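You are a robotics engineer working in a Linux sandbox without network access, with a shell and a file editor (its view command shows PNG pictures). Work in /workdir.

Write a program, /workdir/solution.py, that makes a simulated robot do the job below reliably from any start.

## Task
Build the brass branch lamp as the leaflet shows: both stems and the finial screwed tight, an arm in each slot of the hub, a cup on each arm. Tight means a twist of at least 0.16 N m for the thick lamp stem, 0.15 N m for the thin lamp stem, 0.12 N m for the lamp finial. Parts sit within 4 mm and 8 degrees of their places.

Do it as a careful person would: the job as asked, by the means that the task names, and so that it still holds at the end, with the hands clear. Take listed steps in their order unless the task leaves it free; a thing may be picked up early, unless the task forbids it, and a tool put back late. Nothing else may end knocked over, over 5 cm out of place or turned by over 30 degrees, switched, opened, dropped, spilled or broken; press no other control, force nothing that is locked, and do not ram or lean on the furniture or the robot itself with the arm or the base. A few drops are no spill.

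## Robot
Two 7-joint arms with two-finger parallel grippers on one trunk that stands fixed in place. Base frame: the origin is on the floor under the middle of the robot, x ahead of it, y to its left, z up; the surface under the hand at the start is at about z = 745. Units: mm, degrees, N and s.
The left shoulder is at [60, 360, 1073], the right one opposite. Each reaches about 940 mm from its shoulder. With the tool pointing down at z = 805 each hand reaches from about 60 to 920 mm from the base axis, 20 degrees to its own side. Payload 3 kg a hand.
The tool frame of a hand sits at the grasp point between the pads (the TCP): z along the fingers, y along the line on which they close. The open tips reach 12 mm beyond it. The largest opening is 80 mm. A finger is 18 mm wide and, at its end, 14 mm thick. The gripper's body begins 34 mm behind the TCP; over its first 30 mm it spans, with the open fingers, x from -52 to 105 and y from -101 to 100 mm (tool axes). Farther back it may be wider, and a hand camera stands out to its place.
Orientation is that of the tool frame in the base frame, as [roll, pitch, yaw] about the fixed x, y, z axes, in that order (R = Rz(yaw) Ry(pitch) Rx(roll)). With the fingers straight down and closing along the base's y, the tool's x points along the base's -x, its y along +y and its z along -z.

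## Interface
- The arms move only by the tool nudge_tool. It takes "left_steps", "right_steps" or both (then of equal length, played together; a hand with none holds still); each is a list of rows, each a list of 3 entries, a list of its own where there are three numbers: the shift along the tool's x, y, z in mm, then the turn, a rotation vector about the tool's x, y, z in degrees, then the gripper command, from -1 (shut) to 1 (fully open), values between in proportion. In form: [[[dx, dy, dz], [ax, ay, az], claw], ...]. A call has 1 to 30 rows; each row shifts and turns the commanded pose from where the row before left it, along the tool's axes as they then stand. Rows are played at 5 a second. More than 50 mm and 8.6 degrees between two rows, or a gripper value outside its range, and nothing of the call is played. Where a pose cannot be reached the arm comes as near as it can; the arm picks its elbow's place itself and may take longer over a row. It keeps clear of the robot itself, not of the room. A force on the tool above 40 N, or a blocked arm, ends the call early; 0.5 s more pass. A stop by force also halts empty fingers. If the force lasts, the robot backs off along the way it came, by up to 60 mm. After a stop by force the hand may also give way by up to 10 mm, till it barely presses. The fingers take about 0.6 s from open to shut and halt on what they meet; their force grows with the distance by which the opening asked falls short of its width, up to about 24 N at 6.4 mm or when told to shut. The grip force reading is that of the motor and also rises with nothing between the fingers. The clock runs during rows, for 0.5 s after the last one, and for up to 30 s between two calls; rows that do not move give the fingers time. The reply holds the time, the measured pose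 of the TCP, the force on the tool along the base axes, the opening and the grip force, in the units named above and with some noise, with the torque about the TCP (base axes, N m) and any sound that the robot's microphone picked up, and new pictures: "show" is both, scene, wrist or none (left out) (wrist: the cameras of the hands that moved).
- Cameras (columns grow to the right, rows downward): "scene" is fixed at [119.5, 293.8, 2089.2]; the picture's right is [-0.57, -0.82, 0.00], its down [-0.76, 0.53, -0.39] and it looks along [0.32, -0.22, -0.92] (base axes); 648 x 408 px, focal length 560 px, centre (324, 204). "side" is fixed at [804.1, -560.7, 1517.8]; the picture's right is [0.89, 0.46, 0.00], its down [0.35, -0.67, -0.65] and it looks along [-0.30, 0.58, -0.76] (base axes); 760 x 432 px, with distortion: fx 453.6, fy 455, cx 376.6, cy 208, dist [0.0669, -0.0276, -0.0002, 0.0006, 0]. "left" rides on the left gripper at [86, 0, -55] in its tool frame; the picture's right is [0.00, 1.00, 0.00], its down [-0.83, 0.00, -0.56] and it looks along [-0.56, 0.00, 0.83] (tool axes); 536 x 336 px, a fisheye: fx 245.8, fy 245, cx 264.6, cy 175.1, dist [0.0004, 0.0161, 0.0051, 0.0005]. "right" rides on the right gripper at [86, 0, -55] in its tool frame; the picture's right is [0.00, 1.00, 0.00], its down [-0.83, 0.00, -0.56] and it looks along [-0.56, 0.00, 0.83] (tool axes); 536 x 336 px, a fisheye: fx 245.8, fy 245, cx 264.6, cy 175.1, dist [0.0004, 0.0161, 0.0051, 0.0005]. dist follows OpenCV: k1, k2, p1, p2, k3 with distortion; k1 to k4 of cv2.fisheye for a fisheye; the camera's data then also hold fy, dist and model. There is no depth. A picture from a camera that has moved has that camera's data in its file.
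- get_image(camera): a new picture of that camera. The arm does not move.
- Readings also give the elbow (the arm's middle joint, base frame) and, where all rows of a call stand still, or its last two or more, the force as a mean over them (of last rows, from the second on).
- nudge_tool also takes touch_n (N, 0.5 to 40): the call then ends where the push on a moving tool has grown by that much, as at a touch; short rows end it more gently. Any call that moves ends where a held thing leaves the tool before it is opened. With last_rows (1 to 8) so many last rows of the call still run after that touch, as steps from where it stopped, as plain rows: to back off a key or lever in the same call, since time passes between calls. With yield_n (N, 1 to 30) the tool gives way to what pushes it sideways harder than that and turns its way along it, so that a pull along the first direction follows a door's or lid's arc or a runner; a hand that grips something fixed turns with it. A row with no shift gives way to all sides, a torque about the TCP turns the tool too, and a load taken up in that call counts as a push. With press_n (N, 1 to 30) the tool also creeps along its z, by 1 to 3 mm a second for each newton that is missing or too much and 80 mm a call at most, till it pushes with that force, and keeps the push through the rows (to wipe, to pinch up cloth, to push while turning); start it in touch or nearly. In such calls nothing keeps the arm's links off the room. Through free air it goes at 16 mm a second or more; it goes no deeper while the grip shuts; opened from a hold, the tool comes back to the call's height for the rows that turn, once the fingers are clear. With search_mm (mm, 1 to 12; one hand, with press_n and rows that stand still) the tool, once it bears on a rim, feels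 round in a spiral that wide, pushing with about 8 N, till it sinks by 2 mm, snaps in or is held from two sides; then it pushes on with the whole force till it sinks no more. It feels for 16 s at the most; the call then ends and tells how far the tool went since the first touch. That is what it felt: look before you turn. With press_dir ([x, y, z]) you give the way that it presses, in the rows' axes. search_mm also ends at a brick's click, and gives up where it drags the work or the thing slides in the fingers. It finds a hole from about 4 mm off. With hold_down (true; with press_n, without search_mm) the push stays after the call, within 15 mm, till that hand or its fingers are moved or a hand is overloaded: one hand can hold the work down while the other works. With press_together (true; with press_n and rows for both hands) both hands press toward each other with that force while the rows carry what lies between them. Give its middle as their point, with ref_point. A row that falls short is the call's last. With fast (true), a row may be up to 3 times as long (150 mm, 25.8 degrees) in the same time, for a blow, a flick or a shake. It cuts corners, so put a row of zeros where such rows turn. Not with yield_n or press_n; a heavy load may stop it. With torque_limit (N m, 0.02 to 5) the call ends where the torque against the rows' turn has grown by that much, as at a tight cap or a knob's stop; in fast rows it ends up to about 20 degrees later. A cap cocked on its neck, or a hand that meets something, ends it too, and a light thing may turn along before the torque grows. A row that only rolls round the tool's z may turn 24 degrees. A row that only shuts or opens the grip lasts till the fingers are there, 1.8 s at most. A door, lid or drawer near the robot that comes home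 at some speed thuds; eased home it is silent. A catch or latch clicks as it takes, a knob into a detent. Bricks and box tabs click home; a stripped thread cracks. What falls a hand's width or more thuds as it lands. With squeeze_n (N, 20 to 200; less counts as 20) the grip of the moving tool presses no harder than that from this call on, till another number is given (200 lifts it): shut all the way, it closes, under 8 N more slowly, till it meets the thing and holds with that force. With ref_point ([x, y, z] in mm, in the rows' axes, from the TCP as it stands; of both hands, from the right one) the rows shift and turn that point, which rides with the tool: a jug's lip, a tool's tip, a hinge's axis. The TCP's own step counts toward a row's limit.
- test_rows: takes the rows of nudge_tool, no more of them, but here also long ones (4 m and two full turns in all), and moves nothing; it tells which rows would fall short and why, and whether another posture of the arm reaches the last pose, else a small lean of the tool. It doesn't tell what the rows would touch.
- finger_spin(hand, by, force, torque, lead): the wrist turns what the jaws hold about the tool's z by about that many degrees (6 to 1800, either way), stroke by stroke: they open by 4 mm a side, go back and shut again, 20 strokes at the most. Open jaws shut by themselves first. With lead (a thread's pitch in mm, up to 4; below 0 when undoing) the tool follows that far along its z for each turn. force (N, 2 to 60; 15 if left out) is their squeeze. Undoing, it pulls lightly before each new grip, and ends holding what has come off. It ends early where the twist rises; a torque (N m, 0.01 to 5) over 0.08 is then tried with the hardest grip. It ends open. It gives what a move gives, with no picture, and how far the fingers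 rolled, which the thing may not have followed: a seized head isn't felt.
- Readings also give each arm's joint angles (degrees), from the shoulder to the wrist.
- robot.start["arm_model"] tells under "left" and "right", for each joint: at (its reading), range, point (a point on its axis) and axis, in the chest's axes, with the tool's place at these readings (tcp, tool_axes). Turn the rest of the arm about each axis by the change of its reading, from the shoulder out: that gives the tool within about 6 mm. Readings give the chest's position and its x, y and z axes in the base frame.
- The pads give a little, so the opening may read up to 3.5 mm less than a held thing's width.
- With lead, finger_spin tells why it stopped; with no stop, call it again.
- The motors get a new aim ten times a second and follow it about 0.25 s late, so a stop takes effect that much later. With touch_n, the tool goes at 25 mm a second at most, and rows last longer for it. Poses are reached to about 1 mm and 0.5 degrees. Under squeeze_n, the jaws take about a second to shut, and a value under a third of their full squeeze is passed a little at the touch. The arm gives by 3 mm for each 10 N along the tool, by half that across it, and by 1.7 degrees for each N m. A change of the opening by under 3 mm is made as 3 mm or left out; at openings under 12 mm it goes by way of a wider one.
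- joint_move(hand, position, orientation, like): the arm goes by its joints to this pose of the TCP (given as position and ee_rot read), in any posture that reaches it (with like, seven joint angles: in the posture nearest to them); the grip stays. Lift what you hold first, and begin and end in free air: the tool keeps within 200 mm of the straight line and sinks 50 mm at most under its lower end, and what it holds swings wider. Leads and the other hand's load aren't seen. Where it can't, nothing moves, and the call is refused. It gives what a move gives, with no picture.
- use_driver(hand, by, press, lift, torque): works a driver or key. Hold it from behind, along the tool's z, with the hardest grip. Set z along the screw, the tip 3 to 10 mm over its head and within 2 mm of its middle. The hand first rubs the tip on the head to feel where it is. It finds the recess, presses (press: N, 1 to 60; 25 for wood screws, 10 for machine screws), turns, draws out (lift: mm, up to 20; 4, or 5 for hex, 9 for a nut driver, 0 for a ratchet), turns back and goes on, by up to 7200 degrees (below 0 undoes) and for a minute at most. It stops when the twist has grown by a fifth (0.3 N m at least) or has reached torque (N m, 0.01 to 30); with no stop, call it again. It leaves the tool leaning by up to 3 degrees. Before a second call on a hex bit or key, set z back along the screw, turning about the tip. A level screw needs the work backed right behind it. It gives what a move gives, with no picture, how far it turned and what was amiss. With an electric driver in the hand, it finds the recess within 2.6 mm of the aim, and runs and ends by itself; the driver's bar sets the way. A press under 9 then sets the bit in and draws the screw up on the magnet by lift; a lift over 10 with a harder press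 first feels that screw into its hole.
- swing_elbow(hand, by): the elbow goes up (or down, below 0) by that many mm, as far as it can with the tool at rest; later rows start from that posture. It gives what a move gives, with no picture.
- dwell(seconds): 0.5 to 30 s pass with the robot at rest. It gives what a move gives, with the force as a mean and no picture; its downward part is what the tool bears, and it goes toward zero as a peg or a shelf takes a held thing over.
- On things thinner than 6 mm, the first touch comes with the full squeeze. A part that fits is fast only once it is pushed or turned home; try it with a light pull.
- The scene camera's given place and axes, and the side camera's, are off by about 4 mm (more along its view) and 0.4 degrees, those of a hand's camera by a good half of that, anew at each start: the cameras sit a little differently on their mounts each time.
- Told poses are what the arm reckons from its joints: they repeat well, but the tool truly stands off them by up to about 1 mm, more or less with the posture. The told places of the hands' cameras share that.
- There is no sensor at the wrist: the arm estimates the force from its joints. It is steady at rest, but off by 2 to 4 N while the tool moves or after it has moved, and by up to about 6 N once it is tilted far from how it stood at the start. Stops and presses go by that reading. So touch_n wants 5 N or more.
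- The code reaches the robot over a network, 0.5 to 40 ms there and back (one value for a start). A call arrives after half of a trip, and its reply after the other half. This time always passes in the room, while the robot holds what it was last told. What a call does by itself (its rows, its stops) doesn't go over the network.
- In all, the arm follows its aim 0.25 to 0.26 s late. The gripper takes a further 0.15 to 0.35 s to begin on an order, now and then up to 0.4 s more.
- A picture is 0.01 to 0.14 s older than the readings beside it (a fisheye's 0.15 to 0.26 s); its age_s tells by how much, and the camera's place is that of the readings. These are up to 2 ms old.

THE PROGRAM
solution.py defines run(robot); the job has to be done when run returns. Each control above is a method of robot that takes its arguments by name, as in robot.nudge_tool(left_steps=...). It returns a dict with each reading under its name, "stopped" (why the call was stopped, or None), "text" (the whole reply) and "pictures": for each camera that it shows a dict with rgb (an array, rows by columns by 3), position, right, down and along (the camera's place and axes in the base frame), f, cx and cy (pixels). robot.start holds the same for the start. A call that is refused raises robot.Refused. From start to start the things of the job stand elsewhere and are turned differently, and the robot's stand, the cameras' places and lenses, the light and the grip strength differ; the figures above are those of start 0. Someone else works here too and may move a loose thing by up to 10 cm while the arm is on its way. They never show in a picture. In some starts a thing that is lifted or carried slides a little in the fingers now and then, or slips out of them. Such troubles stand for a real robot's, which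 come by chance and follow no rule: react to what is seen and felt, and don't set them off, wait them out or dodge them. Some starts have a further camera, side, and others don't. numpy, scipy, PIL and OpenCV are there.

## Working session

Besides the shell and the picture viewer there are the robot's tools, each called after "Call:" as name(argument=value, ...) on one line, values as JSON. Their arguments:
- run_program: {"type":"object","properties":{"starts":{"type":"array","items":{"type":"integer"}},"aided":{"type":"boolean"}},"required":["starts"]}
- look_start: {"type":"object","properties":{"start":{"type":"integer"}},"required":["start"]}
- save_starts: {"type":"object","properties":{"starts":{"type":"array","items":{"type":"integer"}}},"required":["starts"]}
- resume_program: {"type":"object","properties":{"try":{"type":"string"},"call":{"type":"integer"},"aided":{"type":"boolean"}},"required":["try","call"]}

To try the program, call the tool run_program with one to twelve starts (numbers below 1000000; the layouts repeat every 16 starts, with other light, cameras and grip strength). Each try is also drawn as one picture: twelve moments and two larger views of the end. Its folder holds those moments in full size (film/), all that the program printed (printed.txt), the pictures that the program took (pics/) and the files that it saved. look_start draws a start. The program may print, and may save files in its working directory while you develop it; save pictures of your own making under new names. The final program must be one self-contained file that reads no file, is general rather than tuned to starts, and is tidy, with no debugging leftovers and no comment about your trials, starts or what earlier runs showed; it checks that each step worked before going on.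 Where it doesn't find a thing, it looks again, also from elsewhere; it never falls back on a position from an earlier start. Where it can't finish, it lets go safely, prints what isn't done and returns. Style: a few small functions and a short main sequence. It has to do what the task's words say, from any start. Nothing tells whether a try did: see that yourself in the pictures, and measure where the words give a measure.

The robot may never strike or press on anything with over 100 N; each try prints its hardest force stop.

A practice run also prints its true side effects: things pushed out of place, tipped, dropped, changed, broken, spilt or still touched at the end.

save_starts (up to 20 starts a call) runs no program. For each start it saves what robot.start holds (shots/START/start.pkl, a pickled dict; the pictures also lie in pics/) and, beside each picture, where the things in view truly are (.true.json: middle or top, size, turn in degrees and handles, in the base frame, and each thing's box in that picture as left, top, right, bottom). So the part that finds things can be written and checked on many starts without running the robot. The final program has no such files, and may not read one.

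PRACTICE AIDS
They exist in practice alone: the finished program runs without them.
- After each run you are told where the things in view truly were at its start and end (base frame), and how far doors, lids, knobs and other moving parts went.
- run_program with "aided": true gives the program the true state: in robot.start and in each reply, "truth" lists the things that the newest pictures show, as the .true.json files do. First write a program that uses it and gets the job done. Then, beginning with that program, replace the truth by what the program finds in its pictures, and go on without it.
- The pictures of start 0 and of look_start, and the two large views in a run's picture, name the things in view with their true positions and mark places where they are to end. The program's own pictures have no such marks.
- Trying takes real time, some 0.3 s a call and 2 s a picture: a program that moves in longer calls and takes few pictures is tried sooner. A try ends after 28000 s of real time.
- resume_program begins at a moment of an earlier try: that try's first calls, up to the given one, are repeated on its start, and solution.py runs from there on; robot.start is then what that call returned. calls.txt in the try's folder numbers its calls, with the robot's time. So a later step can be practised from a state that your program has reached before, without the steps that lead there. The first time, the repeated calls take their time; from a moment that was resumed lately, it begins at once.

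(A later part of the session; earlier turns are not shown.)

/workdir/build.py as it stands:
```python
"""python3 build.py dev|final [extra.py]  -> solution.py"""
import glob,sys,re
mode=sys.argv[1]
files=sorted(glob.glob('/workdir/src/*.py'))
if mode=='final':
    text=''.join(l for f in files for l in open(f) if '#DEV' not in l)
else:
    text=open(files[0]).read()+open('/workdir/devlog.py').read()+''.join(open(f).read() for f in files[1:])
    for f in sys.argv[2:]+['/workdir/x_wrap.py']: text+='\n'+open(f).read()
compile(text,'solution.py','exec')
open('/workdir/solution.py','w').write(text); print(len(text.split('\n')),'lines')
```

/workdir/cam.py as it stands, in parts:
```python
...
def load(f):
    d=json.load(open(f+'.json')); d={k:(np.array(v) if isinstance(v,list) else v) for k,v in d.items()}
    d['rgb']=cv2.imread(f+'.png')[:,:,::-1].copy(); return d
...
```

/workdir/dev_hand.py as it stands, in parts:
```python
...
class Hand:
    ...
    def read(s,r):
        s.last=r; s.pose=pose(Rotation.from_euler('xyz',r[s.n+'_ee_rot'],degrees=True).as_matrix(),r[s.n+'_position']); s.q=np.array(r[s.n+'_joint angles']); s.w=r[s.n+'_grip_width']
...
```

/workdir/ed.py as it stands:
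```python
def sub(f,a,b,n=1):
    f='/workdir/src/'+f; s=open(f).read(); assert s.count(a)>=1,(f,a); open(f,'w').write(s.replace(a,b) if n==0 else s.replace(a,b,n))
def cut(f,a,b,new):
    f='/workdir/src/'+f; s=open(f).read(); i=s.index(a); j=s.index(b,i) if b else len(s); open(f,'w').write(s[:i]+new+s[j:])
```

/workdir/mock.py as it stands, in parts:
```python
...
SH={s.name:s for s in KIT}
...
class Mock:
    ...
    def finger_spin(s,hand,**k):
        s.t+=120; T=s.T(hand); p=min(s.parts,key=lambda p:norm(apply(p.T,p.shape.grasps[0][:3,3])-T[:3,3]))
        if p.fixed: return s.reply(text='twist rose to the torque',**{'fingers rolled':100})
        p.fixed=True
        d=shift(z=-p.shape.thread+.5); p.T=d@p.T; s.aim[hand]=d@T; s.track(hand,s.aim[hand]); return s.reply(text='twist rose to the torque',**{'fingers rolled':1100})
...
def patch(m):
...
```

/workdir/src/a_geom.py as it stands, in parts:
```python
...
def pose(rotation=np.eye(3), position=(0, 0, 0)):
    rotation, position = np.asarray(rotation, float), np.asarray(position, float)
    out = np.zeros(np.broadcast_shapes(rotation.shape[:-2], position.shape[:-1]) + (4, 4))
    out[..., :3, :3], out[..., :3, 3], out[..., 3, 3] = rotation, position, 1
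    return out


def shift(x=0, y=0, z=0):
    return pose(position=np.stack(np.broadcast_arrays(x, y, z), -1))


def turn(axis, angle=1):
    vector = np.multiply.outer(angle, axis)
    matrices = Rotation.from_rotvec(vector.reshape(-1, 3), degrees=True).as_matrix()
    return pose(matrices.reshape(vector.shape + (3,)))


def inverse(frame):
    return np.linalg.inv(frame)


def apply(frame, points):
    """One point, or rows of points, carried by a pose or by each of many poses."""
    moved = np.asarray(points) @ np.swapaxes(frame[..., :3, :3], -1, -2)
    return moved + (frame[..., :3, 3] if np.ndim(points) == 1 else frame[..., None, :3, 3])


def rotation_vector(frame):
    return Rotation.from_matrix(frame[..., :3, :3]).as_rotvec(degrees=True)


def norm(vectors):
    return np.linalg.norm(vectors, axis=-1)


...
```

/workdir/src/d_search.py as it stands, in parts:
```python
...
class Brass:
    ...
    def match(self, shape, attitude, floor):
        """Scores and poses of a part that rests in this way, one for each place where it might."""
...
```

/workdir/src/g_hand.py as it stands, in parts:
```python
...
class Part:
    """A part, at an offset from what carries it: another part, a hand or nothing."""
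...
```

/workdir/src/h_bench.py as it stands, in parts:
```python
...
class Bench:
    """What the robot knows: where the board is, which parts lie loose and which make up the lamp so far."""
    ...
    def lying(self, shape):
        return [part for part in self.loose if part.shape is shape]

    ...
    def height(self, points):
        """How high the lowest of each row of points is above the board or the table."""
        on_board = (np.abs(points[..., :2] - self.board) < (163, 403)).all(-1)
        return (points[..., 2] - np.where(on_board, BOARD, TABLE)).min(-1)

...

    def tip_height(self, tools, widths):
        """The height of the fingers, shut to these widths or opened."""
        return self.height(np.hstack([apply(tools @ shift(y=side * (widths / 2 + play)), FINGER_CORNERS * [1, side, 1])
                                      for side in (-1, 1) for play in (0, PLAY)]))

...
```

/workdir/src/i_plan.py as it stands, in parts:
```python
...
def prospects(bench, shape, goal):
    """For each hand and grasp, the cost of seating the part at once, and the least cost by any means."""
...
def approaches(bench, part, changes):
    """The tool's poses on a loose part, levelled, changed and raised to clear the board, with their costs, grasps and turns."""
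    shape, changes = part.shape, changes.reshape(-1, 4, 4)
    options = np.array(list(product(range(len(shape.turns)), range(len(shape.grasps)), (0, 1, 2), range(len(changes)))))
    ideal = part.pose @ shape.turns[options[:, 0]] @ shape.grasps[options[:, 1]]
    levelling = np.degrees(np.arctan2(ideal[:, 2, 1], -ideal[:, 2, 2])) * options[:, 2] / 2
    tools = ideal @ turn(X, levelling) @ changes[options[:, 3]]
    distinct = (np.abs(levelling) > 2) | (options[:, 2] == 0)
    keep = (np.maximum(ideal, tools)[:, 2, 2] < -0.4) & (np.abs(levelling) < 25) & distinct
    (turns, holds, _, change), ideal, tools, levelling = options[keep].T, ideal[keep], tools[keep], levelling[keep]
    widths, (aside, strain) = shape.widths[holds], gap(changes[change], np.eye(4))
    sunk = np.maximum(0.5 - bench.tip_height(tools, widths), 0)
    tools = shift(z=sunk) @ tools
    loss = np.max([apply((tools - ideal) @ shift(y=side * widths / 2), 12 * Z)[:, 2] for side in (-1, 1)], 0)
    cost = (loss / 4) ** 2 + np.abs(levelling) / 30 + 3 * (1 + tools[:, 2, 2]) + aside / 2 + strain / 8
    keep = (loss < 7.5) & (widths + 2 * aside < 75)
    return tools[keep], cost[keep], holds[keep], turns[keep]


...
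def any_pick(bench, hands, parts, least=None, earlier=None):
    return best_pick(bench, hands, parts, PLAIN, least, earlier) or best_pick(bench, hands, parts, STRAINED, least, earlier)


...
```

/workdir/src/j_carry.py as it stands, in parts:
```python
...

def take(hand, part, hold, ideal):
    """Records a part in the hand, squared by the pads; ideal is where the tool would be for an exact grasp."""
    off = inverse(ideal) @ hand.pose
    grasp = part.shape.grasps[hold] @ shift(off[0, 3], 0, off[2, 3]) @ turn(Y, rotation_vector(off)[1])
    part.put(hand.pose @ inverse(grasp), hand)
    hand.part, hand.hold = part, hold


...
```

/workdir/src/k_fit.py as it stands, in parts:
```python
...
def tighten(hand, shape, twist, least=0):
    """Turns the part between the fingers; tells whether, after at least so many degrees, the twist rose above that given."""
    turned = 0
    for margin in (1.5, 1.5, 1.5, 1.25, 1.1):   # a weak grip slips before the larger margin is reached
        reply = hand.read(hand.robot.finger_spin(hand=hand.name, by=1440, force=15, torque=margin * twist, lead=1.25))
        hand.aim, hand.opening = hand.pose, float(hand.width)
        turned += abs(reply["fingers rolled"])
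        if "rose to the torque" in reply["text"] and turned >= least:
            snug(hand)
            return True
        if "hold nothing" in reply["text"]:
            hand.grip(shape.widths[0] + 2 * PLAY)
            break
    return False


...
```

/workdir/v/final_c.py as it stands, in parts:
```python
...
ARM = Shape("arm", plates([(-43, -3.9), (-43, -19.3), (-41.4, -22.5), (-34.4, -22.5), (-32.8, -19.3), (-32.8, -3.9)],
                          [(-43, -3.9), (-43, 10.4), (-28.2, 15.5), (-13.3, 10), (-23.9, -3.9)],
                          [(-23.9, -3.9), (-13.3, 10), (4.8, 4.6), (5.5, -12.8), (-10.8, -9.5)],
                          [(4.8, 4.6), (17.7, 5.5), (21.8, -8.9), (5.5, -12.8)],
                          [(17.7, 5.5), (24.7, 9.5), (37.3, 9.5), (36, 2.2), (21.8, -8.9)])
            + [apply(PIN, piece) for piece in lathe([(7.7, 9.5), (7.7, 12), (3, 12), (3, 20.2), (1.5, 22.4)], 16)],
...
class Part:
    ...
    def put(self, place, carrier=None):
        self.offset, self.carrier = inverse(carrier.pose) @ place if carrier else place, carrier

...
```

Call:
resume_program(try="042_start177", call=664)

```text
start 177: the program ran to its end; ended at 1565 s after 8 calls; force stops 0; side effects: none; picture: runs/043_start177/film.png
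truly, at the start (base frame, mm): slotted lamp hub middle [765.0, -100.0, 764.0], turned -170.0 degrees; lamp arm middle [544.0, 289.0, 767.0], turned 163.0 degrees; lamp arm middle [548.0, 217.0, 758.0], turned -156.0 degrees; lamp arm middle [520.0, 75.0, 756.0], turned 17.0 degrees; lamp arm middle [716.0, 277.0, 776.0], turned -90.0 degrees; lamp arm middle [790.0, 281.0, 758.0], turned -119.0 degrees; wick cup middle [516.0, -134.0, 766.0], turned -102.0 degrees; wick cup middle [744.0, -269.0, 766.0], turned 166.0 degrees; wick cup middle [536.0, -44.0, 766.0], turned 116.0 degrees; wick cup middle [529.0, -271.0, 766.0], turned -35.0 degrees; wick cup middle [621.0, -284.0, 766.0], turned -29.0 degrees; top dish middle [562.0, 411.0, 765.0], turned 157.0 degrees; thick lamp stem middle [612.0, -179.0, 770.0], turned 131.0 degrees; thin lamp stem middle [675.0, -120.0, 765.0], turned -57.0 degrees; lamp finial middle [603.0, -79.0, 765.0], turned 67.0 degrees; lamp foot middle [691.0, 79.0, 773.0], turned -90.0 degrees
truly, at the end (base frame, mm): slotted lamp hub middle [648.0, 77.0, 856.0], turned -175.0 degrees; lamp arm middle [619.0, 28.0, 870.0], turned -121.0 degrees; lamp arm middle [685.0, 35.0, 870.0], turned -49.0 degrees; lamp arm middle [700.0, 100.0, 870.0], turned 23.0 degrees; lamp arm middle [642.0, 134.0, 870.0], turned 95.0 degrees; lamp arm middle [592.0, 90.0, 870.0], turned 167.0 degrees; wick cup middle [731.0, 113.0, 895.0], turned -175.0 degrees; wick cup middle [602.0, -1.0, 895.0], turned -137.0 degrees; wick cup middle [639.0, 168.0, 895.0], turned 4.0 degrees; wick cup middle [559.0, 97.0, 895.0], turned 4.0 degrees; wick cup middle [708.0, 9.0, 895.0], turned 151.0 degrees; top dish middle [647.0, 78.0, 941.0], turned 52.0 degrees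; thick lamp stem middle [648.0, 77.0, 830.0], turned 58.0 degrees; thin lamp stem middle [648.0, 77.0, 914.0], turned -85.0 degrees; lamp finial middle [648.0, 77.0, 977.0], turned -103.0 degrees; lamp foot middle [648.0, 77.0, 773.0], turned -91.0 degrees
start 1415.6 [646.6, 78.2, 984.2] [-0.27, 0.03, -0.08] -129.2 left joints allow a turn about the tool's z of: [80.0, -260.0]
40 1427.7 [646.7, 77.6, 984.4] [-0.31, -0.12, -0.16] -134.1 fingers rolled: 2.0 | strokes: 2 | stopped: the twist at the wrist rose to the torque asked for
40 1439.8 [646.7, 77.6, 984.7] [-0.27, -0.08, -0.2] -137.5 fingers rolled: 2.0 | strokes: 2 | stopped: the twist at the wrist rose to the torque asked for
40 1451.8 [646.6, 77.6, 984.9] [-0.31, -0.07, -0.14] -139.0 fingers rolled: 2.0 | strokes: 2 | stopped: the twist at the wrist rose to the torque asked for
60 1464.4 [646.6, 77.6, 985.2] [-0.28, -0.23, -0.22] -141.2 fingers rolled: 1.0 | strokes: 2 | stopped: the twist at the wrist rose to the torque asked for
25 1477.5 [646.5, 77.7, 985.6] [-0.28, -0.1, -0.22] -157.7 fingers rolled: 1.0 | strokes: 2 | stopped: the twist at the wrist rose to the torque asked for
25 1492.4 [647.0, 77.9, 986.1] [-0.34, 0.11, -0.27] -192.0 fingers rolled: 16.0 | strokes: 2 | stopped: the twist at the wrist rose to the torque asked for
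15 1537.4 [646.6, 77.7, 988.1] [-0.34, 0.06, -0.28] -34.0 fingers rolled: 200.0 | strokes: 5
15 1564.6 [647.0, 77.8, 989.5] [-0.19, -0.07, -0.33] -35.7 fingers rolled: 181.0 | strokes: 4 | stopped: the twist at the wrist rose to the torque asked for
```

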